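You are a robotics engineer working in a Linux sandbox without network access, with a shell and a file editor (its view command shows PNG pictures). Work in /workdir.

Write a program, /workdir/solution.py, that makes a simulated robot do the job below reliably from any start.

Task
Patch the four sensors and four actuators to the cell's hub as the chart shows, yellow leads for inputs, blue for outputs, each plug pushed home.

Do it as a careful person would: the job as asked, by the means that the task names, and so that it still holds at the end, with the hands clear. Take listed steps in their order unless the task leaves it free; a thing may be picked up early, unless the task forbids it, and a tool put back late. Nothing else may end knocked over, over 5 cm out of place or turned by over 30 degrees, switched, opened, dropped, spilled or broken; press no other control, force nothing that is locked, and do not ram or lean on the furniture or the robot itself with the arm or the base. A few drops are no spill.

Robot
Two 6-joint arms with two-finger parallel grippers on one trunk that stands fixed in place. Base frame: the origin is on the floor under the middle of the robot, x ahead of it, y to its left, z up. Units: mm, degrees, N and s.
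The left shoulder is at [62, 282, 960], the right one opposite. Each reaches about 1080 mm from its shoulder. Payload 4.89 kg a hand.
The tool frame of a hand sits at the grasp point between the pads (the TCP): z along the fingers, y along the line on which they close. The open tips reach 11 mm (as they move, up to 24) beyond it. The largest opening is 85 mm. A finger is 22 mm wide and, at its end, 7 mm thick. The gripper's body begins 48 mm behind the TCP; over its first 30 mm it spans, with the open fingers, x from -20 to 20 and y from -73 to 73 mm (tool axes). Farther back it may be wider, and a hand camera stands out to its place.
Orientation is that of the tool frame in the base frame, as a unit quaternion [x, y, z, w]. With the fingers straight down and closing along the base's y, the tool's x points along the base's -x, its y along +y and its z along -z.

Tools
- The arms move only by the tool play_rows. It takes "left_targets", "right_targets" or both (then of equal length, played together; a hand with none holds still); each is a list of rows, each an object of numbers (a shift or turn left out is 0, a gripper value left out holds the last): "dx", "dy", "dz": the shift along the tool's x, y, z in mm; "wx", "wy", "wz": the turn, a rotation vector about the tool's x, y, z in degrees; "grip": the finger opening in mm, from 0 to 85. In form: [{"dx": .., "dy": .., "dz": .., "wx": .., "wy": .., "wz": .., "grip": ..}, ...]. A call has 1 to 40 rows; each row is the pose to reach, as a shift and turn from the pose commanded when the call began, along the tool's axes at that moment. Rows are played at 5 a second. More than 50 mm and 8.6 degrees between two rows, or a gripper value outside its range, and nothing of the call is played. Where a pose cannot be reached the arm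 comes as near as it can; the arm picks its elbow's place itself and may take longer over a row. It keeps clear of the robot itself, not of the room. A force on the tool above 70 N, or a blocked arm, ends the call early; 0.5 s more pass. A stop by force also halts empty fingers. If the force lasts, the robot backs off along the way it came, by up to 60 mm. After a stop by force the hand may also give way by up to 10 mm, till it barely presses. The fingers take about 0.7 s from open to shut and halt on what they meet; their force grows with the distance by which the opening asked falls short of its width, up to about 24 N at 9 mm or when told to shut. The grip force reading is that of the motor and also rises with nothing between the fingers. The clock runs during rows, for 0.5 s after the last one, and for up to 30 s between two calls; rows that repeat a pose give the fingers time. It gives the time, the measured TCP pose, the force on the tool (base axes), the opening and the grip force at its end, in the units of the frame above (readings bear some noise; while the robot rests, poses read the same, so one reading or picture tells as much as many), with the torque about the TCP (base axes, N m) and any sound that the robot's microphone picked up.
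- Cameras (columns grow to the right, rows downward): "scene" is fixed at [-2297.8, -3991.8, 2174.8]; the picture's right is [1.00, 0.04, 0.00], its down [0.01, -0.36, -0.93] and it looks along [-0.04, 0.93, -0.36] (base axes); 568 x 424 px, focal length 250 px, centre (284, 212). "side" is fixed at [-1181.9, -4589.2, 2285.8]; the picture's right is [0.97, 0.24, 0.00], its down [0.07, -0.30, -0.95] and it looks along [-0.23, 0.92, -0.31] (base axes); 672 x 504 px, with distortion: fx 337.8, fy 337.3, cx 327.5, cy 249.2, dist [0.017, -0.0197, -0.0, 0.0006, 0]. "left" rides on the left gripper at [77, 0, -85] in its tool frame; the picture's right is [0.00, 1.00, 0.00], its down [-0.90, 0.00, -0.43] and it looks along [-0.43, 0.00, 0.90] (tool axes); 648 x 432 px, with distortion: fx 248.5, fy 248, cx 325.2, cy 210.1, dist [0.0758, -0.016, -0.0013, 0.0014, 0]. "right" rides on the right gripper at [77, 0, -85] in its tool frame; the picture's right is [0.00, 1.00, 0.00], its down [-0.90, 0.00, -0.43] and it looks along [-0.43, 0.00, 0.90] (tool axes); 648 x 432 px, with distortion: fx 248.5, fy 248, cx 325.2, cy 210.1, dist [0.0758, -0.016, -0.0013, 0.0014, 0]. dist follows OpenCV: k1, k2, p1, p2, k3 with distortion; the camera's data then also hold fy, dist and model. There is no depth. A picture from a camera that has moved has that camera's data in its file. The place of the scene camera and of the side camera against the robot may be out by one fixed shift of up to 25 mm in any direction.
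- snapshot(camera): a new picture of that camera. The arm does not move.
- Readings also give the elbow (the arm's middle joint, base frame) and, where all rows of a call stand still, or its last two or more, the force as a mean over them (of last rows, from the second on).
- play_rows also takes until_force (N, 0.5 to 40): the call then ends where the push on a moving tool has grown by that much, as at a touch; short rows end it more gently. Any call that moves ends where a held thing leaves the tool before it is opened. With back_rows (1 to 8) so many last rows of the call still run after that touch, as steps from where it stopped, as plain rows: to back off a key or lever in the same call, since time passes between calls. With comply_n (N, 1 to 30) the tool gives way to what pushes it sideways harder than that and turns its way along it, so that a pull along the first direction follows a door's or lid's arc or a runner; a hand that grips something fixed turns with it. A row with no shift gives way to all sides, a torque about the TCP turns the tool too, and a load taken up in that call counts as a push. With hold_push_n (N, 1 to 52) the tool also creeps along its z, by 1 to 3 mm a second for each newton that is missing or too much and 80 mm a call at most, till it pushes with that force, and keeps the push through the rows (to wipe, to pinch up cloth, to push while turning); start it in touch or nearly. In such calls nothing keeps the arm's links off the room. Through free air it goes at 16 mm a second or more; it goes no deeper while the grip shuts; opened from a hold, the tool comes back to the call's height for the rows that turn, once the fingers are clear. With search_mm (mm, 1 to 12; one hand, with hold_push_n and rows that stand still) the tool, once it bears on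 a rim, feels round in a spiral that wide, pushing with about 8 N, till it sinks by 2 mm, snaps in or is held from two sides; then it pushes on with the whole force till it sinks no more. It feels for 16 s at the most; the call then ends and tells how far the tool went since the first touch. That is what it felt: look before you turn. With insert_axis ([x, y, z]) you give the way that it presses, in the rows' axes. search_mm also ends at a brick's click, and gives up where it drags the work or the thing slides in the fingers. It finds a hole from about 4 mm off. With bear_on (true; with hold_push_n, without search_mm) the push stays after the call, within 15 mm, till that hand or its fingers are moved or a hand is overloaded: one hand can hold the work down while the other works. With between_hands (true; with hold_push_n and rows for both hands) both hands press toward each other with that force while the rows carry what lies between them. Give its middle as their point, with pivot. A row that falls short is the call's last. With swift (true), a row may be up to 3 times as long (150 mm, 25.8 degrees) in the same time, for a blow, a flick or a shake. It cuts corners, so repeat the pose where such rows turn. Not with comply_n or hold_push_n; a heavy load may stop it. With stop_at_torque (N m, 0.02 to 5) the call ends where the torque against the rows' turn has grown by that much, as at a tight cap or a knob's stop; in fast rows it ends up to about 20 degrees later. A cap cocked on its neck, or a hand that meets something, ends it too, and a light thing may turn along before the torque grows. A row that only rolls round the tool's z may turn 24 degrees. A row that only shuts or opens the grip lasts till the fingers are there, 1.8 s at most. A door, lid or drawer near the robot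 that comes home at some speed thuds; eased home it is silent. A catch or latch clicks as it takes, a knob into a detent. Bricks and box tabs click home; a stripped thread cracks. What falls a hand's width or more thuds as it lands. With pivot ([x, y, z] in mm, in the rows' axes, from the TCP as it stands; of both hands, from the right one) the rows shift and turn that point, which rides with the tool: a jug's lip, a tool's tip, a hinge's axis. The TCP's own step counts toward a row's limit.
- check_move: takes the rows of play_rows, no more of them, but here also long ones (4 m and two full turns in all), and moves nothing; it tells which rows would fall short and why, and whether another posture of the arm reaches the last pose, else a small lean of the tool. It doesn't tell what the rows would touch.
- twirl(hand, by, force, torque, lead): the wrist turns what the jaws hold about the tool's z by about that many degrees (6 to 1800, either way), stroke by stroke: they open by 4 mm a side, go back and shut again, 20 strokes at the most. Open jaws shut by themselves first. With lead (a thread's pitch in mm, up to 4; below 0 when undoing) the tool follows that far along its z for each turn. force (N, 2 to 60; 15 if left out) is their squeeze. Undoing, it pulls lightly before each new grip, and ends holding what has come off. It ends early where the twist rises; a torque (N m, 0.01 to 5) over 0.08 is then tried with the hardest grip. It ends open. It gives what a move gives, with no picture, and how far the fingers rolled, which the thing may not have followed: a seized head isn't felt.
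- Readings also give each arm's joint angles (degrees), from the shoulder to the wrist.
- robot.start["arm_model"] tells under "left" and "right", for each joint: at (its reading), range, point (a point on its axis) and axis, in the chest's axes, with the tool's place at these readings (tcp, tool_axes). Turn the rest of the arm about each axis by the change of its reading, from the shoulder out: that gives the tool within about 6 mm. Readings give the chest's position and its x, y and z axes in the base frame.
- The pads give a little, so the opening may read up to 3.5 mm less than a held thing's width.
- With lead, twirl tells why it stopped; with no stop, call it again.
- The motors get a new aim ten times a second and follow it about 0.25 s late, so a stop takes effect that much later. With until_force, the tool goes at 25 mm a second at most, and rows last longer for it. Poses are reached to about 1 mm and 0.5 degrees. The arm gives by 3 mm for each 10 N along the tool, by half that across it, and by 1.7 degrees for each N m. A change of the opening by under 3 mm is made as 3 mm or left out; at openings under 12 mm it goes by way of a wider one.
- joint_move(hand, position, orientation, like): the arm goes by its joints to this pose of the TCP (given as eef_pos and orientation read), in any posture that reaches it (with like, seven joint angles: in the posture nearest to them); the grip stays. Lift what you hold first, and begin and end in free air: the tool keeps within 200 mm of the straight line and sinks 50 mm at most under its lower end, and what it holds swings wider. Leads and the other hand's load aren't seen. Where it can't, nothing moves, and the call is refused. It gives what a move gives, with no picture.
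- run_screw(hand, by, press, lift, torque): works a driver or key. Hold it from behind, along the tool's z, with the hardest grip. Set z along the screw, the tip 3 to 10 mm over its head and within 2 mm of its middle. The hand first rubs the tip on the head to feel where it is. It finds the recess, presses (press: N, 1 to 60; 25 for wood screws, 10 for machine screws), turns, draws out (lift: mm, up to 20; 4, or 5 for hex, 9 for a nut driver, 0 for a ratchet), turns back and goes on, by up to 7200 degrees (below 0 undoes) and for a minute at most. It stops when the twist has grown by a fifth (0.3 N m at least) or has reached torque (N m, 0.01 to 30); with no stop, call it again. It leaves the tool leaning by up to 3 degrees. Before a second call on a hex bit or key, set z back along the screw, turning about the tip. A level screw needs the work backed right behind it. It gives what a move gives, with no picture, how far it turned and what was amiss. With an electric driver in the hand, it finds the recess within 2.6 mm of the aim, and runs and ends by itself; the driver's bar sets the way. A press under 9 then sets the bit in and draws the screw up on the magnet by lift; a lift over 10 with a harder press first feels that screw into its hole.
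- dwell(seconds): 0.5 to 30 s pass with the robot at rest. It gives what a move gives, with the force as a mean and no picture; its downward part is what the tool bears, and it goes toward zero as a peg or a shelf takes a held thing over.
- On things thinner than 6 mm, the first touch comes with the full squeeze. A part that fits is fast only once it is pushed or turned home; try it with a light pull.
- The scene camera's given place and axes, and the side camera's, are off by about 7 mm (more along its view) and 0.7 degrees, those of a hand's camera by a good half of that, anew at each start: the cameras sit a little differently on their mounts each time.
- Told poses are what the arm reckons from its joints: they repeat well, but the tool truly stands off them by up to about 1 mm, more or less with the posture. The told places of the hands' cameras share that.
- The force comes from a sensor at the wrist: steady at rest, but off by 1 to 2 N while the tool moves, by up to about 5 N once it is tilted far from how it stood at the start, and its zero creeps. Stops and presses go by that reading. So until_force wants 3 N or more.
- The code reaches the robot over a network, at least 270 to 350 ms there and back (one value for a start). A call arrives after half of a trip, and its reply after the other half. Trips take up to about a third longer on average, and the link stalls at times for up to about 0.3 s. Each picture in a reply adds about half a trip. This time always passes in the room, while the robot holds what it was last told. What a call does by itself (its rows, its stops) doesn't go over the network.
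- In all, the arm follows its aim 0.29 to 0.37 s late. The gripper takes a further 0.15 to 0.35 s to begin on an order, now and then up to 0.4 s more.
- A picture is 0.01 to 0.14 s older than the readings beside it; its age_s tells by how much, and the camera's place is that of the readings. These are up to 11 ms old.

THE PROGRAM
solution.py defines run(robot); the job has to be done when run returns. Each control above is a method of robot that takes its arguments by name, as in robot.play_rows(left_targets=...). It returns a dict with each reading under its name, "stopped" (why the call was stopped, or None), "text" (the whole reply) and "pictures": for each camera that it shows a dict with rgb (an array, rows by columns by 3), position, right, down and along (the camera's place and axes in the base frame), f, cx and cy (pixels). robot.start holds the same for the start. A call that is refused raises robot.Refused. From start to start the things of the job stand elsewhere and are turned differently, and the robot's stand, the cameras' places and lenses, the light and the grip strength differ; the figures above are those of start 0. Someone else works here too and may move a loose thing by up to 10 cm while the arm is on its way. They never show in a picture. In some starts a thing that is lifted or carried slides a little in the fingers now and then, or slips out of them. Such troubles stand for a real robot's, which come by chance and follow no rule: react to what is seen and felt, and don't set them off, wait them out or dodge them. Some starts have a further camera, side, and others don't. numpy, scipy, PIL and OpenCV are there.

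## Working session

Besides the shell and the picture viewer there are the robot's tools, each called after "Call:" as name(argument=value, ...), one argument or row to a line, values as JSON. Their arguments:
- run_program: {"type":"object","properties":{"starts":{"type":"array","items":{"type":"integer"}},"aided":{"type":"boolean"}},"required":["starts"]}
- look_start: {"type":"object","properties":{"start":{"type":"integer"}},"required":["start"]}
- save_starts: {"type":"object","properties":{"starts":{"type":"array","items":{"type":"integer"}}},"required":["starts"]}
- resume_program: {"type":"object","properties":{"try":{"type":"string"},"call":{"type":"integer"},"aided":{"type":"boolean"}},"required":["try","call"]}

Start 0 reads:
time_s: 0.0
left_eef_pos: [693.4, 293.8, 1019.0]
left_orientation: [0.0, 1.0, 0.0, 0.0]
left_contact_force: [0.0, 0.0, 0.0]
left_torque: [0.0, 0.0, 0.0]
left_grip_width: 85.1
left_grip_force: 0.0
left_joint angles: [-0.7, 20.9, 0.0, 83.2, 104.1, 90.0, -0.7]
left_elbow: [211.8, 414.9, 1357.0]
right_eef_pos: [493.7, -265.4, 1073.8]
right_orientation: [0.0, 1.0, 0.0, 0.0]
right_contact_force: [0.0, 0.0, 0.0]
right_torque: [0.0, 0.0, 0.0]
right_grip_width: 85.1
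right_grip_force: 0.1
right_joint angles: [2.7, -6.2, 0.0, 106.0, 99.8, 90.0, 2.7]
right_elbow: [14.1, -414.9, 1383.0]
chest position: [-0.1, 0.2, 960.0]
chest axes: [[1.0, 0.0, 0.0], [0.0, 1.0, 0.0], [0.0, 0.0, 1.0]]
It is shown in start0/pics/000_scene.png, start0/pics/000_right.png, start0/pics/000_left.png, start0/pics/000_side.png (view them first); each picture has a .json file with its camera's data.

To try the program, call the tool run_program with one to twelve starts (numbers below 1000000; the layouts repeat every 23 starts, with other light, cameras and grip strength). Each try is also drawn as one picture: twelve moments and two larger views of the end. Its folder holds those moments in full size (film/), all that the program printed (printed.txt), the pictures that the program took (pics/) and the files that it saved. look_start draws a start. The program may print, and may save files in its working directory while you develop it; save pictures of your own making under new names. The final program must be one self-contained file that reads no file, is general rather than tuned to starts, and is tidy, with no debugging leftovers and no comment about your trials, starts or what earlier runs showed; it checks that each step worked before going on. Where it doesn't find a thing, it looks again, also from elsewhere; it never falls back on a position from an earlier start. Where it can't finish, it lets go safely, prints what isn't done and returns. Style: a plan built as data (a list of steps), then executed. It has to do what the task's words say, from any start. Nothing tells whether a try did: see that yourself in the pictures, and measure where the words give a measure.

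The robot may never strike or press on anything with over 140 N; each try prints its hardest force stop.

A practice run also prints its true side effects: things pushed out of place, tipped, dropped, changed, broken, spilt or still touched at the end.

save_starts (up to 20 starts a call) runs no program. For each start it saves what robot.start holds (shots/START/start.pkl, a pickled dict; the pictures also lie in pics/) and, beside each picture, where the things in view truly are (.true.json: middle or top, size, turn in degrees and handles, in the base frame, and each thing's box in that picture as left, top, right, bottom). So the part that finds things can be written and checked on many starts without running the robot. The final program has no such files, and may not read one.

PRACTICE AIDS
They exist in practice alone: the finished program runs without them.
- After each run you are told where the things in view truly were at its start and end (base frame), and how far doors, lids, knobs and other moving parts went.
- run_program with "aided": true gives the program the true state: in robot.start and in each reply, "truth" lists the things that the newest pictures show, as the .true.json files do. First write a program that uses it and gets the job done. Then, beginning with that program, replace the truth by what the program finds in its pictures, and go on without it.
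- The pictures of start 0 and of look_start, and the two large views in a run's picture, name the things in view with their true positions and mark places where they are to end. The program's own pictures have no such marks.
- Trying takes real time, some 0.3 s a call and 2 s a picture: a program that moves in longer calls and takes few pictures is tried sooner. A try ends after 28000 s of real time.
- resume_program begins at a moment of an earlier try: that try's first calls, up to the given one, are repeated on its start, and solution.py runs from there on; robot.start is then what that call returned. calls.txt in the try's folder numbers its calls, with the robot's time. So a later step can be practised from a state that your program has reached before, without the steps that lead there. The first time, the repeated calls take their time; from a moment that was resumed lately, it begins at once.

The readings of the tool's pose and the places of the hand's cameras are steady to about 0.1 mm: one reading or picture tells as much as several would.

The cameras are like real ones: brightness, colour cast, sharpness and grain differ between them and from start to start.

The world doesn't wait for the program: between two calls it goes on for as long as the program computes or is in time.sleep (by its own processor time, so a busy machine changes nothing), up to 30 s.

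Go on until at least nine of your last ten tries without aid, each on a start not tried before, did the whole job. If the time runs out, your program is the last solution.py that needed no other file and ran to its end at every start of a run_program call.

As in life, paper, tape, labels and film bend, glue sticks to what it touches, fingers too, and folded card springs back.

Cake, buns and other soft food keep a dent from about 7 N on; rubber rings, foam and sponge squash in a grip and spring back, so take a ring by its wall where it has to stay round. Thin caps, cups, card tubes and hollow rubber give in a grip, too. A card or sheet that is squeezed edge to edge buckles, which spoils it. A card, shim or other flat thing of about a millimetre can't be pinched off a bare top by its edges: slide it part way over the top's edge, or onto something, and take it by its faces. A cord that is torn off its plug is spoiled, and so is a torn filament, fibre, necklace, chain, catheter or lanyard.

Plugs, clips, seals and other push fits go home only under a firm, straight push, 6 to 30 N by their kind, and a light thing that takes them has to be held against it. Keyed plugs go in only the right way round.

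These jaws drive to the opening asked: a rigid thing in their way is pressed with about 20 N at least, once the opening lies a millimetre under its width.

```bash
cd /workdir; ls -laR . | head -50; cat start0/pics/*.json; nproc; free -g; python3 -c "import cv2, scipy, numpy; print(cv2.__version__, scipy.__version__, numpy.__version__)"
```

```text
.:
total 16
drwxr-xr-x  4 agent agent 4096 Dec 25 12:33 .
drwxr-xr-x 22 root  root  4096 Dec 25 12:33 ..
drwxr-xr-x  2 agent agent 4096 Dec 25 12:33 pics
drwxr-xr-x  3 agent agent 4096 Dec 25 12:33 start0

./pics:
total 8
drwxr-xr-x 2 agent agent 4096 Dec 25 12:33 .
drwxr-xr-x 4 agent agent 4096 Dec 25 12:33 ..

./start0:
total 12
drwxr-xr-x 3 agent agent 4096 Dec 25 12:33 .
drwxr-xr-x 4 agent agent 4096 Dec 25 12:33 ..
drwxr-xr-x 2 agent agent 4096 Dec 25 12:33 pics

./start0/pics:
total 1540
drwxr-xr-x 2 agent agent   4096 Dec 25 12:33 .
drwxr-xr-x 3 agent agent   4096 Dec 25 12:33 ..
-rw-r--r-- 1 agent agent    271 Jan  1  1970 000_left.json
-rw-r--r-- 1 agent agent 361467 Jan  1  1970 000_left.png
-rw-r--r-- 1 agent agent    270 Jan  1  1970 000_right.json
-rw-r--r-- 1 agent agent 378464 Jan  1  1970 000_right.png
-rw-r--r-- 1 agent agent    199 Jan  1  1970 000_scene.json
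-rw-r--r-- 1 agent agent 319640 Jan  1  1970 000_scene.png
-rw-r--r-- 1 agent agent    274 Jan  1  1970 000_side.json
-rw-r--r-- 1 agent agent 482400 Jan  1  1970 000_side.png
{"position": [616.7, 294.2, 1103.6], "right": [-0.0013, 1.0, -0.0004], "down": [0.9027, 0.0014, 0.4303], "along": [0.4303, 0.0002, -0.9027], "f": 248.5, "cx": 325.2, "cy": 210.1, "fy": 248.0, "dist": [0.0758, -0.016, -0.0013, 0.0014, 0], "model": "radial", "age_s": 0.04}{"position": [416.7, -265.5, 1158.7], "right": [-0.001, 1.0, 0.0001], "down": [0.9023, 0.0009, 0.4313], "along": [0.4313, 0.0006, -0.9023], "f": 248.5, "cx": 325.2, "cy": 210.1, "fy": 248.0, "dist": [0.0758, -0.016, -0.0013, 0.0014, 0], "model": "radial", "age_s": 0.02}{"position": [-2297.8, -3991.8, 2174.8], "right": [0.9993, 0.0382, 0.0], "down": [0.0138, -0.3615, -0.9323], "along": [-0.0356, 0.9316, -0.3618], "f": 250.1, "cx": 284.0, "cy": 212.0, "age_s": 0.026}{"position": [-1181.9, -4589.2, 2285.8], "right": [0.9701, 0.2426, 0.0], "down": [0.0745, -0.2978, -0.9517], "along": [-0.2309, 0.9233, -0.3069], "f": 337.8, "cx": 327.5, "cy": 249.2, "fy": 337.3, "dist": [0.017, -0.0197, -0.0, 0.0006, 0], "model": "radial", "age_s": 0.019}2
               total        used        free      shared  buff/cache   available
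Mem:               3           0           3           0           0           3
Swap:              0           0           0
4.12.0 1.16.1 2.3.5
```

View /workdir/start0/pics/000_scene.png

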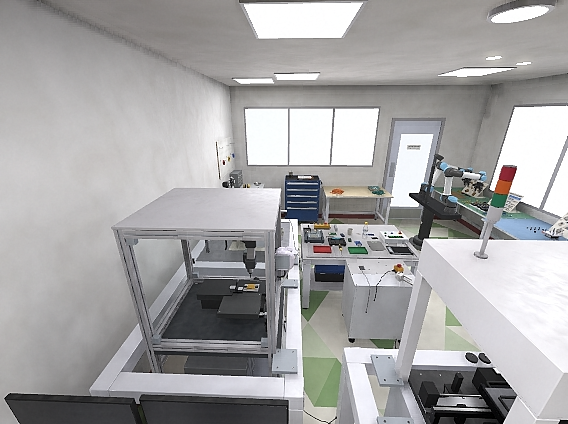

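View /workdir/start0/pics/000_right.png

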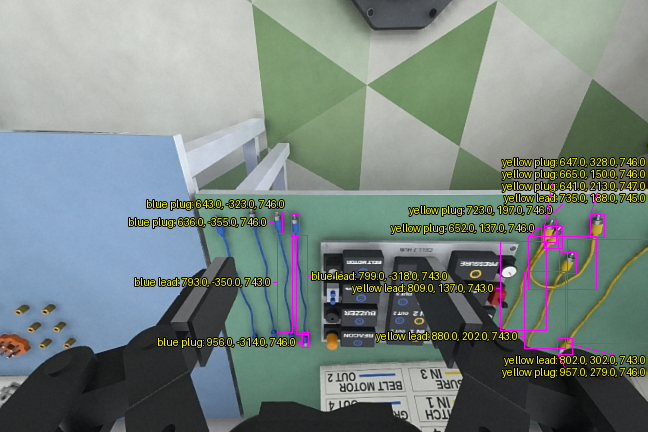

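View /workdir/start0/pics/000_left.png

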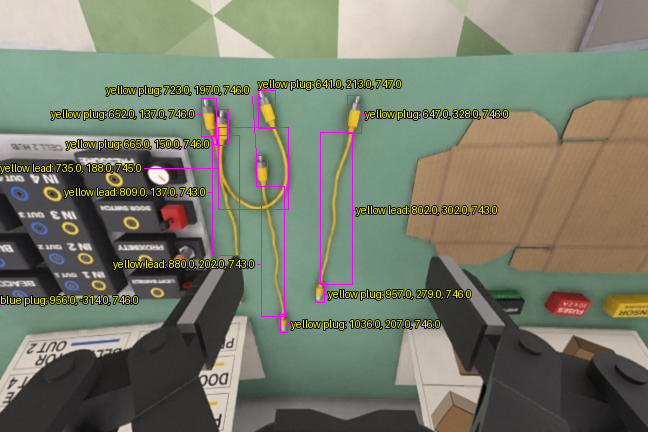

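View /workdir/start0/pics/000_side.png

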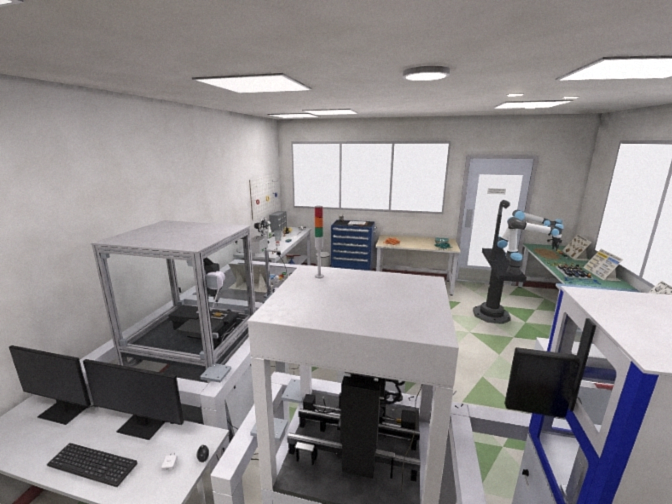

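Call:
save_starts(
  starts=[0,1,2,3,4,5,6,7,8,9,10,11,12,13,14,15,16,17,18,19],
)

```text
shots/0: start.pkl, pics/000_scene.true.json, pics/000_right.true.json, pics/000_left.true.json, pics/000_side.true.json
shots/1: start.pkl, pics/000_scene.true.json, pics/000_right.true.json, pics/000_left.true.json, pics/000_side.true.json
shots/2: start.pkl, pics/000_scene.true.json, pics/000_right.true.json, pics/000_left.true.json, pics/000_side.true.json
shots/3: start.pkl, pics/000_scene.true.json, pics/000_right.true.json, pics/000_left.true.json, pics/000_side.true.json
shots/4: start.pkl, pics/000_scene.true.json, pics/000_right.true.json, pics/000_left.true.json, pics/000_side.true.json
shots/5: start.pkl, pics/000_scene.true.json, pics/000_right.true.json, pics/000_left.true.json, pics/000_side.true.json
shots/6: start.pkl, pics/000_scene.true.json, pics/000_right.true.json, pics/000_left.true.json, pics/000_side.true.json
shots/7: start.pkl, pics/000_scene.true.json, pics/000_right.true.json, pics/000_left.true.json, pics/000_side.true.json
shots/8: start.pkl, pics/000_scene.true.json, pics/000_right.true.json, pics/000_left.true.json, pics/000_side.true.json
shots/9: start.pkl, pics/000_scene.true.json, pics/000_right.true.json, pics/000_left.true.json, pics/000_side.true.json
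shots/10: start.pkl, pics/000_scene.true.json, pics/000_right.true.json, pics/000_left.true.json, pics/000_side.true.json
shots/11: start.pkl, pics/000_scene.true.json, pics/000_right.true.json, pics/000_left.true.json, pics/000_side.true.json
shots/12: start.pkl, pics/000_scene.true.json, pics/000_right.true.json, pics/000_left.true.json, pics/000_side.true.json
shots/13: start.pkl, pics/000_scene.true.json, pics/000_right.true.json, pics/000_left.true.json, pics/000_side.true.json
shots/14: start.pkl, pics/000_scene.true.json, pics/000_right.true.json, pics/000_left.true.json, pics/000_side.true.json
shots/15: start.pkl, pics/000_scene.true.json, pics/000_right.true.json, pics/000_left.true.json, pics/000_side.true.json
shots/16: start.pkl, pics/000_scene.true.json, pics/000_right.true.json, pics/000_left.true.json, pics/000_side.true.json
shots/17: start.pkl, pics/000_scene.true.json, pics/000_right.true.json, pics/000_left.true.json, pics/000_side.true.json
shots/18: start.pkl, pics/000_scene.true.json, pics/000_right.true.json, pics/000_left.true.json, pics/000_side.true.json
shots/19: start.pkl, pics/000_scene.true.json, pics/000_right.true.json, pics/000_left.true.json, pics/000_side.true.json
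```

Call:
save_starts(
  starts=[20,21,22],
)

```text
shots/20: start.pkl, pics/000_scene.true.json, pics/000_right.true.json, pics/000_left.true.json, pics/000_side.true.json
shots/21: start.pkl, pics/000_scene.true.json, pics/000_right.true.json, pics/000_left.true.json, pics/000_side.true.json
shots/22: start.pkl, pics/000_scene.true.json, pics/000_right.true.json, pics/000_left.true.json, pics/000_side.true.json
```

```bash
cd /workdir; ls shots/0 shots/0/pics; cat shots/0/pics/000_right.true.json; echo; cat shots/0/pics/000_left.true.json; echo; cat shots/0/pics/000_side.true.json; echo; cat shots/0/pics/000_scene.true.json; python3 -c "
import pickle
d=pickle.load(open('shots/0/start.pkl','rb'))
for k,v in d.items():
    if k=='pictures':
        for c,p in v.items(): print(c,{a:(b if a!='rgb' else b.shape) for a,b in p.items()})
    else: print(k,repr(v))
"
```

```text
shots/0:
pics
start.pkl

shots/0/pics:
000_left.json
000_left.png
000_left.true.json
000_right.json
000_right.png
000_right.true.json
000_scene.json
000_scene.png
000_scene.true.json
000_side.json
000_side.png
000_side.true.json
{"time_s": 0.0, "things": [{"name": "yellow lead", "centre": [809.0, 137.0, 743.0], "corners": [[673.0, 137.0, 746.0], [945.0, 131.0, 746.0], [945.0, 131.0, 746.0], [673.0, 137.0, 746.0]], "top_z": 746.0, "box": [500, 241, 546, 330]}, {"name": "yellow plug", "centre": [652.0, 137.0, 746.0], "size": [13.0, 13.0, 46.0], "yaw": -89.0, "tilt": 90, "foot_top_z": [739.0, 754.0], "box": [541, 219, 556, 242]}, {"name": "yellow lead", "centre": [880.0, 202.0, 743.0], "corners": [[744.0, 197.0, 746.0], [1016.0, 208.0, 746.0], [1016.0, 208.0, 746.0], [744.0, 197.0, 746.0]], "top_z": 746.0, "box": [524, 271, 565, 348]}, {"name": "yellow plug", "centre": [723.0, 197.0, 746.0], "size":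 [13.0, 13.0, 46.0], "yaw": -91.0, "tilt": 90, "foot_top_z": [739.0, 754.0], "box": [559, 252, 576, 273]}, {"name": "yellow plug", "centre": [1036.0, 207.0, 746.0], "size": [13.0, 13.0, 46.0], "yaw": -91.0, "tilt": 90, "foot_top_z": [739.0, 754.0]}, {"name": "yellow lead", "centre": [735.0, 188.0, 745.0], "corners": [[685.0, 146.0, 746.0], [779.0, 166.0, 744.0], [754.0, 226.0, 746.0], [661.0, 218.0, 747.0]], "top_z": 747.0, "box": [528, 236, 596, 289]}, {"name": "yellow plug", "centre": [641.0, 213.0, 747.0], "size": [13.0, 13.0, 46.0], "yaw": -75.0, "tilt": 90, "foot_top_z": [738.0, 755.0], "box": [590, 214, 604, 237]}, {"name": "yellow plug", "centre": [665.0, 150.0, 746.0], "size": [13.0, 13.0, 46.0], "yaw": 78.0, "tilt": 90, "foot_top_z": [739.0, 754.0], "box": [544, 226, 562, 248]}, {"name": "yellow lead", "centre": [802.0, 302.0, 743.0], "corners": [[936.0, 282.0, 746.0], [936.0, 282.0, 746.0], [667.0, 324.0, 746.0], [667.0, 324.0, 746.0]], "top_z": 746.0, "box": [567, 239, 658, 343]}, {"name": "yellow plug", "centre": [647.0, 328.0, 746.0], "size": [13.0, 13.0, 46.0], "yaw": -99.0, "tilt": 90, "foot_top_z": [739.0, 754.0], "box": [654, 220, 671, 240]}, {"name": "yellow plug", "centre": [957.0, 279.0, 746.0], "size": [13.0, 13.0, 46.0], "yaw": -99.0, "tilt": 90, "foot_top_z": [739.0, 754.0], "box": [557, 338, 572, 354]}, {"name": "blue lead", "centre": [799.0, -318.0, 743.0], "corners": [[663.0, -322.0, 746.0], [935.0, -315.0, 746.0], [935.0, -315.0, 746.0], [663.0, -322.0, 746.0]], "top_z": 746.0, "box": [296, 235, 307, 334]}, {"name": "blue plug", "centre": [643.0, -323.0, 746.0], "size": [13.0, 13.0, 46.0], "yaw": -88.0, "tilt": 90, "foot_top_z": [739.0, 754.0], "box": [291, 214, 299, 236]}, {"name": "blue plug", "centre": [956.0, -314.0, 746.0], "size": [13.0,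 13.0, 46.0], "yaw": -88.0, "tilt": 90, "foot_top_z": [739.0, 754.0], "box": [302, 332, 308, 347]}, {"name": "blue lead", "centre": [793.0, -350.0, 743.0], "corners": [[657.0, -355.0, 746.0], [929.0, -346.0, 746.0], [929.0, -346.0, 746.0], [657.0, -355.0, 746.0]], "top_z": 746.0, "box": [277, 233, 292, 332]}, {"name": "blue plug", "centre": [636.0, -355.0, 746.0], "size": [13.0, 13.0, 46.0], "yaw": -88.0, "tilt": 90, "foot_top_z": [739.0, 754.0], "box": [273, 211, 282, 233]}]}
{"time_s": 0.0, "things": [{"name": "yellow lead", "centre": [809.0, 137.0, 743.0], "corners": [[673.0, 137.0, 746.0], [945.0, 131.0, 746.0], [945.0, 131.0, 746.0], [673.0, 137.0, 746.0]], "top_z": 746.0, "box": [212, 135, 239, 255]}, {"name": "yellow plug", "centre": [652.0, 137.0, 746.0], "size": [13.0, 13.0, 46.0], "yaw": -89.0, "tilt": 90, "foot_top_z": [739.0, 754.0], "box": [201, 98, 216, 136]}, {"name": "yellow lead", "centre": [880.0, 202.0, 743.0], "corners": [[744.0, 197.0, 746.0], [1016.0, 208.0, 746.0], [1016.0, 208.0, 746.0], [744.0, 197.0, 746.0]], "top_z": 746.0, "box": [261, 186, 284, 316]}, {"name": "yellow plug", "centre": [723.0, 197.0, 746.0], "size": [13.0, 13.0, 46.0], "yaw": -91.0, "tilt": 90, "foot_top_z": [739.0, 754.0], "box": [256, 155, 267, 186]}, {"name": "yellow plug", "centre": [1036.0, 207.0, 746.0], "size": [13.0, 13.0, 46.0], "yaw": -91.0, "tilt": 90, "foot_top_z": [739.0, 754.0], "box": [280, 314, 287, 332]}, {"name": "yellow lead", "centre": [735.0, 188.0, 745.0], "corners": [[685.0, 146.0, 746.0], [779.0, 166.0, 744.0], [754.0, 226.0, 746.0], [661.0, 218.0, 747.0]], "top_z": 747.0, "box": [218, 127, 288, 209]}, {"name": "yellow plug", "centre": [641.0, 213.0, 747.0], "size": [13.0, 13.0, 46.0], "yaw": -75.0, "tilt": 90, "foot_top_z": [738.0, 755.0], "box": [258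, 90, 275, 128]}, {"name": "yellow plug", "centre": [665.0, 150.0, 746.0], "size": [13.0, 13.0, 46.0], "yaw": 78.0, "tilt": 90, "foot_top_z": [739.0, 754.0], "box": [216, 109, 228, 145]}, {"name": "yellow lead", "centre": [802.0, 302.0, 743.0], "corners": [[936.0, 282.0, 746.0], [936.0, 282.0, 746.0], [667.0, 324.0, 746.0], [667.0, 324.0, 746.0]], "top_z": 746.0, "box": [320, 132, 352, 284]}, {"name": "yellow plug", "centre": [647.0, 328.0, 746.0], "size": [13.0, 13.0, 46.0], "yaw": -99.0, "tilt": 90, "foot_top_z": [739.0, 754.0], "box": [347, 95, 361, 133]}, {"name": "yellow plug", "centre": [957.0, 279.0, 746.0], "size": [13.0, 13.0, 46.0], "yaw": -99.0, "tilt": 90, "foot_top_z": [739.0, 754.0], "box": [315, 283, 324, 302]}, {"name": "blue lead", "centre": [799.0, -318.0, 743.0], "corners": [[663.0, -322.0, 746.0], [935.0, -315.0, 746.0], [935.0, -315.0, 746.0], [663.0, -322.0, 746.0]], "top_z": 746.0}, {"name": "blue plug", "centre": [643.0, -323.0, 746.0], "size": [13.0, 13.0, 46.0], "yaw": -88.0, "tilt": 90, "foot_top_z": [739.0, 754.0]}, {"name": "blue plug", "centre": [956.0, -314.0, 746.0], "size": [13.0, 13.0, 46.0], "yaw": -88.0, "tilt": 90, "foot_top_z": [739.0, 754.0], "box": [-18, 299, -13, 307]}, {"name": "blue lead", "centre": [793.0, -350.0, 743.0], "corners": [[657.0, -355.0, 746.0], [929.0, -346.0, 746.0], [929.0, -346.0, 746.0], [657.0, -355.0, 746.0]], "top_z": 746.0}, {"name": "blue plug", "centre": [636.0, -355.0, 746.0], "size": [13.0, 13.0, 46.0], "yaw": -88.0, "tilt": 90, "foot_top_z": [739.0, 754.0]}]}
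{"time_s": 0.0, "things": [{"name": "yellow lead", "centre": [809.0, 137.0, 743.0], "corners": [[673.0, 137.0, 746.0], [945.0, 131.0, 746.0], [945.0, 131.0, 746.0], [673.0, 137.0, 746.0]], "top_z": 746.0}, {"name": "yellow plug", "centre": [652.0, 137.0, 746.0], "size": [13.0, 13.0, 46.0], "yaw": -89.0, "tilt": 90, "foot_top_z": [739.0, 754.0]}, {"name": "yellow lead", "centre": [880.0, 202.0, 743.0], "corners": [[744.0, 197.0, 746.0], [1016.0, 208.0, 746.0], [1016.0, 208.0, 746.0], [744.0, 197.0, 746.0]], "top_z": 746.0}, {"name": "yellow plug", "centre": [723.0, 197.0, 746.0], "size": [13.0, 13.0, 46.0], "yaw": -91.0, "tilt": 90, "foot_top_z": [739.0, 754.0]}, {"name": "yellow plug", "centre": [1036.0, 207.0, 746.0], "size": [13.0, 13.0, 46.0], "yaw": -91.0, "tilt": 90, "foot_top_z": [739.0, 754.0]}, {"name": "yellow lead", "centre": [735.0, 188.0, 745.0], "corners": [[685.0, 146.0, 746.0], [779.0, 166.0, 744.0], [754.0, 226.0, 746.0], [661.0, 218.0, 747.0]], "top_z": 747.0}, {"name": "yellow plug", "centre": [641.0, 213.0, 747.0], "size": [13.0, 13.0, 46.0], "yaw": -75.0, "tilt": 90, "foot_top_z": [738.0, 755.0]}, {"name": "yellow plug", "centre": [665.0, 150.0, 746.0], "size": [13.0, 13.0, 46.0], "yaw": 78.0, "tilt": 90, "foot_top_z": [739.0, 754.0]}, {"name": "yellow lead", "centre": [802.0, 302.0, 743.0], "corners": [[936.0, 282.0, 746.0], [936.0, 282.0, 746.0], [667.0, 324.0, 746.0], [667.0, 324.0, 746.0]], "top_z": 746.0}, {"name": "yellow plug", "centre": [647.0, 328.0, 746.0], "size": [13.0, 13.0, 46.0], "yaw": -99.0, "tilt": 90, "foot_top_z": [739.0, 754.0]}, {"name": "yellow plug", "centre": [957.0, 279.0, 746.0], "size": [13.0, 13.0, 46.0], "yaw": -99.0, "tilt": 90, "foot_top_z": [739.0, 754.0]}, {"name": "blue lead", "centre": [799.0, -318.0, 743.0], "corners":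 [[663.0, -322.0, 746.0], [935.0, -315.0, 746.0], [935.0, -315.0, 746.0], [663.0, -322.0, 746.0]], "top_z": 746.0}, {"name": "blue plug", "centre": [643.0, -323.0, 746.0], "size": [13.0, 13.0, 46.0], "yaw": -88.0, "tilt": 90, "foot_top_z": [739.0, 754.0]}, {"name": "blue plug", "centre": [956.0, -314.0, 746.0], "size": [13.0, 13.0, 46.0], "yaw": -88.0, "tilt": 90, "foot_top_z": [739.0, 754.0]}, {"name": "blue lead", "centre": [793.0, -350.0, 743.0], "corners": [[657.0, -355.0, 746.0], [929.0, -346.0, 746.0], [929.0, -346.0, 746.0], [657.0, -355.0, 746.0]], "top_z": 746.0}, {"name": "blue plug", "centre": [636.0, -355.0, 746.0], "size": [13.0, 13.0, 46.0], "yaw": -88.0, "tilt": 90, "foot_top_z": [739.0, 754.0]}]}
{"time_s": 0.0, "things": [{"name": "yellow lead", "centre": [809.0, 137.0, 743.0], "corners": [[673.0, 137.0, 746.0], [945.0, 131.0, 746.0], [945.0, 131.0, 746.0], [673.0, 137.0, 746.0]], "top_z": 746.0}, {"name": "yellow plug", "centre": [652.0, 137.0, 746.0], "size": [13.0, 13.0, 46.0], "yaw": -89.0, "tilt": 90, "foot_top_z": [739.0, 754.0]}, {"name": "yellow lead", "centre": [880.0, 202.0, 743.0], "corners": [[744.0, 197.0, 746.0], [1016.0, 208.0, 746.0], [1016.0, 208.0, 746.0], [744.0, 197.0, 746.0]], "top_z": 746.0}, {"name": "yellow plug", "centre": [723.0, 197.0, 746.0], "size": [13.0, 13.0, 46.0], "yaw": -91.0, "tilt": 90, "foot_top_z": [739.0, 754.0]}, {"name": "yellow plug", "centre": [1036.0, 207.0, 746.0], "size": [13.0, 13.0, 46.0], "yaw": -91.0, "tilt": 90, "foot_top_z": [739.0, 754.0]}, {"name": "yellow lead", "centre": [735.0, 188.0, 745.0], "corners": [[685.0, 146.0, 746.0], [779.0, 166.0, 744.0], [754.0, 226.0, 746.0], [661.0, 218.0, 747.0]], "top_z": 747.0}, {"name": "yellow plug", "centre": [641.0, 213.0, 747.0], "size": [13.0, 13.0, 46.0], "yaw":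 -75.0, "tilt": 90, "foot_top_z": [738.0, 755.0]}, {"name": "yellow plug", "centre": [665.0, 150.0, 746.0], "size": [13.0, 13.0, 46.0], "yaw": 78.0, "tilt": 90, "foot_top_z": [739.0, 754.0]}, {"name": "yellow lead", "centre": [802.0, 302.0, 743.0], "corners": [[936.0, 282.0, 746.0], [936.0, 282.0, 746.0], [667.0, 324.0, 746.0], [667.0, 324.0, 746.0]], "top_z": 746.0}, {"name": "yellow plug", "centre": [647.0, 328.0, 746.0], "size": [13.0, 13.0, 46.0], "yaw": -99.0, "tilt": 90, "foot_top_z": [739.0, 754.0]}, {"name": "yellow plug", "centre": [957.0, 279.0, 746.0], "size": [13.0, 13.0, 46.0], "yaw": -99.0, "tilt": 90, "foot_top_z": [739.0, 754.0]}, {"name": "blue lead", "centre": [799.0, -318.0, 743.0], "corners": [[663.0, -322.0, 746.0], [935.0, -315.0, 746.0], [935.0, -315.0, 746.0], [663.0, -322.0, 746.0]], "top_z": 746.0}, {"name": "blue plug", "centre": [643.0, -323.0, 746.0], "size": [13.0, 13.0, 46.0], "yaw": -88.0, "tilt": 90, "foot_top_z": [739.0, 754.0]}, {"name": "blue plug", "centre": [956.0, -314.0, 746.0], "size": [13.0, 13.0, 46.0], "yaw": -88.0, "tilt": 90, "foot_top_z": [739.0, 754.0]}, {"name": "blue lead", "centre": [793.0, -350.0, 743.0], "corners": [[657.0, -355.0, 746.0], [929.0, -346.0, 746.0], [929.0, -346.0, 746.0], [657.0, -355.0, 746.0]], "top_z": 746.0}, {"name": "blue plug", "centre": [636.0, -355.0, 746.0], "size": [13.0, 13.0, 46.0], "yaw": -88.0, "tilt": 90, "foot_top_z": [739.0, 754.0]}]}stopped None
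text 'time_s: 0.0\nleft_eef_pos: [693.4, 293.8, 1019.0]\nleft_orientation: [0.0, 1.0, 0.0, 0.0]\nleft_contact_force: [0.0, 0.0, 0.0]\nleft_torque: [0.0, 0.0, 0.0]\nleft_grip_width: 85.1\nleft_grip_force: 0.0\nleft_joint angles: [-0.7, 20.9, 0.0, 83.2, 104.1, 90.0, -0.7]\nleft_elbow: [211.8, 414.9, 1357.0]\nright_eef_pos: [493.7, -265.4, 1073.8]\nright_orientation: [0.0, 1.0, 0.0, 0.0]\nright_contact_force: [0.0, 0.0, 0.0]\nright_torque: [0.0, 0.0, 0.0]\nright_grip_width: 85.1\nright_grip_force: 0.1\nright_joint angles: [2.7, -6.2, 0.0, 106.0, 99.8, 90.0, 2.7]\nright_elbow: [14.1, -414.9, 1383.0]\nchest position: [-0.1, 0.2, 960.0]\nchest axes: [[1.0, 0.0, 0.0], [0.0, 1.0, 0.0], [0.0, 0.0, 1.0]]'
time_s 0.0
left_eef_pos [693.4, 293.8, 1019.0]
left_orientation [0.0, 1.0, 0.0, 0.0]
left_contact_force [0.0, 0.0, 0.0]
left_torque [0.0, 0.0, 0.0]
left_grip_width 85.1
left_grip_force 0.0
left_joint angles [-0.7, 20.9, 0.0, 83.2, 104.1, 90.0, -0.7]
left_elbow [211.8, 414.9, 1357.0]
right_eef_pos [493.7, -265.4, 1073.8]
right_orientation [0.0, 1.0, 0.0, 0.0]
right_contact_force [0.0, 0.0, 0.0]
right_torque [0.0, 0.0, 0.0]
right_grip_width 85.1
right_grip_force 0.1
right_joint angles [2.7, -6.2, 0.0, 106.0, 99.8, 90.0, 2.7]
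right_elbow [14.1, -414.9, 1383.0]
chest position [-0.1, 0.2, 960.0]
chest axes [[1.0, 0.0, 0.0], [0.0, 1.0, 0.0], [0.0, 0.0, 1.0]]
scene {'position': array([-2297.8, -3991.8,  2174.8]), 'right': array([0.9993, 0.0382, 0.    ]), 'down': array([ 0.0138, -0.3615, -0.9323]), 'along': array([-0.0356,  0.9316, -0.3618]), 'f': 250.1, 'cx': 284.0, 'cy': 212.0, 'age_s': 0.026, 'rgb': (424, 568, 3)}
right {'position': array([ 416.7, -265.5, 1158.7]), 'right': array([-1.e-03,  1.e+00,  1.e-04]), 'down': array([9.023e-01, 9.000e-04, 4.313e-01]), 'along': array([ 4.313e-01,  6.000e-04, -9.023e-01]), 'f': 248.5, 'cx': 325.2, 'cy': 210.1, 'fy': 248.0, 'dist': array([ 0.0758, -0.016 , -0.0013,  0.0014,  0.    ]), 'model': 'radial', 'age_s': 0.02, 'rgb': (432, 648, 3)}
left {'position': array([ 616.7,  294.2, 1103.6]), 'right': array([-1.3e-03,  1.0e+00, -4.0e-04]), 'down': array([0.9027, 0.0014, 0.4303]), 'along': array([ 4.303e-01,  2.000e-04, -9.027e-01]), 'f': 248.5, 'cx': 325.2, 'cy': 210.1, 'fy': 248.0, 'dist': array([ 0.0758, -0.016 , -0.0013,  0.0014,  0.    ]), 'model': 'radial', 'age_s': 0.04, 'rgb': (432, 648, 3)}
side {'position': array([-1181.9, -4589.2,  2285.8]), 'right': array([0.9701, 0.2426, 0.    ]), 'down': array([ 0.0745, -0.2978, -0.9517]), 'along': array([-0.2309,  0.9233, -0.3069]), 'f': 337.8, 'cx': 327.5, 'cy': 249.2, 'fy': 337.3, 'dist': array([ 0.017 , -0.0197, -0.    ,  0.0006,  0.    ]), 'model': 'radial', 'age_s': 0.019, 'rgb': (504, 672, 3)}
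arm_model {'left': {'at': [-0.71, 20.94, 0.0, 83.22, 104.14, 89.99, -0.71], 'range': [[-170.0, 170.0], [-95.0, 112.0], [0.0, 0.0], [2.0, 164.0], [-66.0, 273.0], [-170.0, 170.0], [-175.0, 175.0]], 'point': [[60.0, 420.0, 0.0], [61.7, 282.0, 0.0], [61.7, 282.0, 0.0], [211.9, 414.9, 396.9], [592.0, 419.6, 301.1], [593.6, 292.6, 301.1], [693.5, 293.8, 201.1]], 'axis': [[0.0, 0.0, -1.0], [-0.0124, 0.9999, 0.0], [0.0, 0.0, 0.0], [-0.0124, 0.9999, 0.0], [0.0124, -0.9999, 0.0], [0.9999, 0.0124, -0.0002], [0.0002, 0.0001, 1.0]], 'slides': [False, False, False, False, False, False, False], 'tcp': [693.5, 293.8, 59.0], 'tool_axes': [[-1.0, 0.0, 0.0002], [0.0, 1.0, -0.0001], [-0.0002, -0.0001, -1.0]]}, 'right': {'at': [2.69, -6.21, 0.0, 105.99, 99.81, 89.99, 2.71], 'range': [[-170.0, 170.0], [-95.0, 112.0], [0.0, 0.0], [2.0, 164.0], [-66.0, 273.0], [-170.0, 170.0], [-175.0, 175.0]], 'point': [[60.0, -420.0, 0.0], [53.5, -282.2, 0.0], [53.5, -282.2, 0.0], [13.8, -415.2, 422.5], [399.7, -397.1, 355.9], [393.7, -270.2, 355.9], [493.6, -265.5, 256.0]], 'axis': [[0.0, 0.0, 1.0], [-0.0469, 0.9989, 0.0], [0.0, 0.0, 0.0], [-0.0469, 0.9989, 0.0], [0.0469, -0.9989, 0.0], [-0.9989, -0.0469, -0.0005], [0.0005, 0.0002, -1.0]], 'slides': [False, False, False, False, False, False, False], 'tcp': [493.7, -265.4, 113.9], 'tool_axes': [[-1.0, 0.0003, -0.0005], [0.0003, 1.0, 0.0002], [0.0005, 0.0002, -1.0]]}}
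```

```bash
cd /workdir; mkdir -p view; cat > mont.py <<'E'
import sys, pickle, numpy as np, cv2
def load(s): return pickle.load(open(f'shots/{s}/start.pkl','rb'))
for g in range(6):
    rows=[]
    for s in range(g*4,min(23,g*4+4)):
        d=load(s)
        r=np.hstack([cv2.resize(d['pictures'][c]['rgb'],(648,432)) for c in('right','left')]).copy()
        cv2.putText(r,str(s),(5,25),0,1,(255,0,0),2)
        rows.append(r)
    cv2.imwrite(f'view/m{g}.png',np.vstack(rows)[...,::-1])
for s in range(23):
    d=load(s)
    print(s,d['left_eef_pos'],d['right_eef_pos'],d['chest position'],list(d['pictures']),d['pictures']['left']['rgb'].shape,d['pictures']['left']['f'],d['pictures']['right']['f'],d['pictures']['left'].get('dist'),d['left_orientation'])
E
python3 mont.py
```

```text
0 [693.4, 293.8, 1019.0] [493.7, -265.4, 1073.8] [-0.1, 0.2, 960.0] ['scene', 'right', 'left', 'side'] (432, 648, 3) 248.5 248.5 [ 0.0758 -0.016  -0.0013  0.0014  0.    ] [0.0, 1.0, 0.0, 0.0]
1 [590.8, 236.4, 1047.6] [576.4, -261.7, 1023.6] [0.0, -0.1, 960.1] ['scene', 'right', 'left', 'side'] (432, 648, 3) 248.5 248.5 [ 0.0758 -0.016  -0.0013  0.0014  0.    ] [0.001, 1.0, 0.0, 0.0]
2 [604.7, 329.3, 1004.5] [535.5, -163.5, 1088.2] [0.1, 0.2, 960.0] ['scene', 'right', 'left', 'side'] (432, 648, 3) 248.5 248.5 [ 0.0758 -0.016  -0.0013  0.0014  0.    ] [0.0, 1.0, 0.0, 0.001]
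3 [524.4, 197.9, 1072.7] [666.8, -305.7, 1037.0] [-0.1, 0.1, 960.1] ['scene', 'right', 'left', 'side'] (432, 648, 3) 248.5 248.5 [ 0.0758 -0.016  -0.0013  0.0014  0.    ] [0.001, 1.0, 0.0, 0.0]
4 [676.7, 360.4, 1013.4] [622.6, -160.8, 1014.0] [-0.0, -0.1, 960.2] ['scene', 'right', 'left', 'side'] (432, 648, 3) 248.5 248.5 [ 0.0758 -0.016  -0.0013  0.0014  0.    ] [0.0, 1.0, 0.0, 0.0]
5 [609.3, 211.8, 1066.5] [556.5, -291.6, 1085.7] [0.0, -0.1, 960.0] ['scene', 'right', 'left', 'side'] (432, 648, 3) 248.5 248.5 [ 0.0758 -0.016  -0.0013  0.0014  0.    ] [0.0, 1.0, 0.0, 0.0]
6 [537.1, 321.2, 1097.9] [537.7, -158.1, 1019.5] [-0.2, -0.2, 959.9] ['scene', 'right', 'left', 'side'] (432, 648, 3) 248.5 248.5 [ 0.0758 -0.016  -0.0013  0.0014  0.    ] [0.001, 1.0, 0.0, 0.0]
7 [618.7, 338.4, 1079.7] [678.8, -246.1, 1024.2] [0.1, 0.1, 960.1] ['scene', 'right', 'left', 'side'] (432, 648, 3) 248.5 248.5 [ 0.0758 -0.016  -0.0013  0.0014  0.    ] [0.001, 1.0, 0.0, 0.001]
8 [661.1, 409.2, 1085.1] [545.4, -129.2, 1002.7] [-0.0, 0.1, 959.9] ['scene', 'right', 'left', 'side'] (432, 648, 3) 248.5 248.5 [ 0.0758 -0.016  -0.0013  0.0014  0.    ] [0.0, 1.0, 0.0, 0.001]
9 [664.6, 334.6, 1081.2] [579.5, -156.1, 1060.9] [0.0, -0.1, 960.1] ['scene', 'right', 'left', 'side'] (432, 648, 3) 248.5 248.5 [ 0.0758 -0.016  -0.0013  0.0014  0.    ] [0.0, 1.0, 0.0, 0.0]
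10 [609.4, 293.6, 1109.4] [664.9, -304.8, 1087.7] [0.0, -0.0, 960.0] ['scene', 'right', 'left', 'side'] (432, 648, 3) 248.5 248.5 [ 0.0758 -0.016  -0.0013  0.0014  0.    ] [0.0, 1.0, 0.0, 0.0]
11 [542.6, 301.4, 1028.8] [653.9, -251.4, 1008.0] [0.1, -0.0, 959.9] ['scene', 'right', 'left', 'side'] (432, 648, 3) 248.5 248.5 [ 0.0758 -0.016  -0.0013  0.0014  0.    ] [0.0, 1.0, 0.0, 0.0]
12 [591.7, 166.0, 1104.8] [510.8, -229.9, 1092.3] [-0.1, -0.0, 959.8] ['scene', 'right', 'left', 'side'] (432, 648, 3) 248.5 248.5 [ 0.0758 -0.016  -0.0013  0.0014  0.    ] [0.0, 1.0, -0.001, -0.001]
13 [596.0, 332.2, 1067.5] [702.9, -244.1, 1017.8] [0.2, 0.1, 960.1] ['scene', 'right', 'left', 'side'] (432, 648, 3) 248.5 248.5 [ 0.0758 -0.016  -0.0013  0.0014  0.    ] [0.0, 1.0, 0.0, 0.001]
14 [519.3, 212.6, 1053.2] [587.3, -274.4, 1073.1] [-0.1, 0.1, 959.8] ['scene', 'right', 'left', 'side'] (432, 648, 3) 248.5 248.5 [ 0.0758 -0.016  -0.0013  0.0014  0.    ] [0.0, 1.0, 0.0, 0.001]
15 [667.9, 313.0, 1036.9] [507.6, -237.2, 1070.7] [0.1, -0.1, 960.0] ['scene', 'right', 'left', 'side'] (432, 648, 3) 248.5 248.5 [ 0.0758 -0.016  -0.0013  0.0014  0.    ] [0.001, 1.0, 0.0, 0.0]
16 [553.1, 319.3, 1016.9] [552.4, -95.5, 1046.9] [-0.1, 0.0, 960.0] ['scene', 'right', 'left', 'side'] (432, 648, 3) 248.5 248.5 [ 0.0758 -0.016  -0.0013  0.0014  0.    ] [0.0, 1.0, 0.0, 0.0]
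17 [629.7, 353.6, 1091.8] [541.0, -145.7, 1097.8] [0.0, 0.1, 960.0] ['scene', 'right', 'left', 'side'] (432, 648, 3) 248.5 248.5 [ 0.0758 -0.016  -0.0013  0.0014  0.    ] [0.0, 1.0, 0.0, 0.0]
18 [540.9, 147.7, 1011.2] [699.3, -350.3, 1013.0] [0.2, 0.1, 960.0] ['scene', 'right', 'left', 'side'] (432, 648, 3) 248.5 248.5 [ 0.0758 -0.016  -0.0013  0.0014  0.    ] [0.001, 1.0, 0.0, 0.0]
19 [627.3, 378.4, 1019.6] [647.6, -305.3, 1036.4] [0.1, -0.0, 960.1] ['scene', 'right', 'left', 'side'] (432, 648, 3) 248.5 248.5 [ 0.0758 -0.016  -0.0013  0.0014  0.    ] [0.0, 1.0, 0.0, 0.0]
20 [561.2, 334.4, 1000.9] [583.9, -236.5, 1094.6] [-0.0, -0.1, 959.9] ['scene', 'right', 'left', 'side'] (432, 648, 3) 248.5 248.5 [ 0.0758 -0.016  -0.0013  0.0014  0.    ] [0.0, 1.0, 0.0, -0.001]
21 [593.7, 429.8, 1066.9] [554.3, -81.4, 1092.0] [0.0, -0.0, 960.0] ['scene', 'right', 'left', 'side'] (432, 648, 3) 248.5 248.5 [ 0.0758 -0.016  -0.0013  0.0014  0.    ] [0.001, 1.0, 0.0, 0.0]
22 [572.9, 265.9, 1026.8] [538.9, -153.4, 1095.7] [-0.0, 0.1, 960.1] ['scene', 'right', 'left', 'side'] (432, 648, 3) 248.5 248.5 [ 0.0758 -0.016  -0.0013  0.0014  0.    ] [0.0, 1.0, -0.001, 0.0]
```

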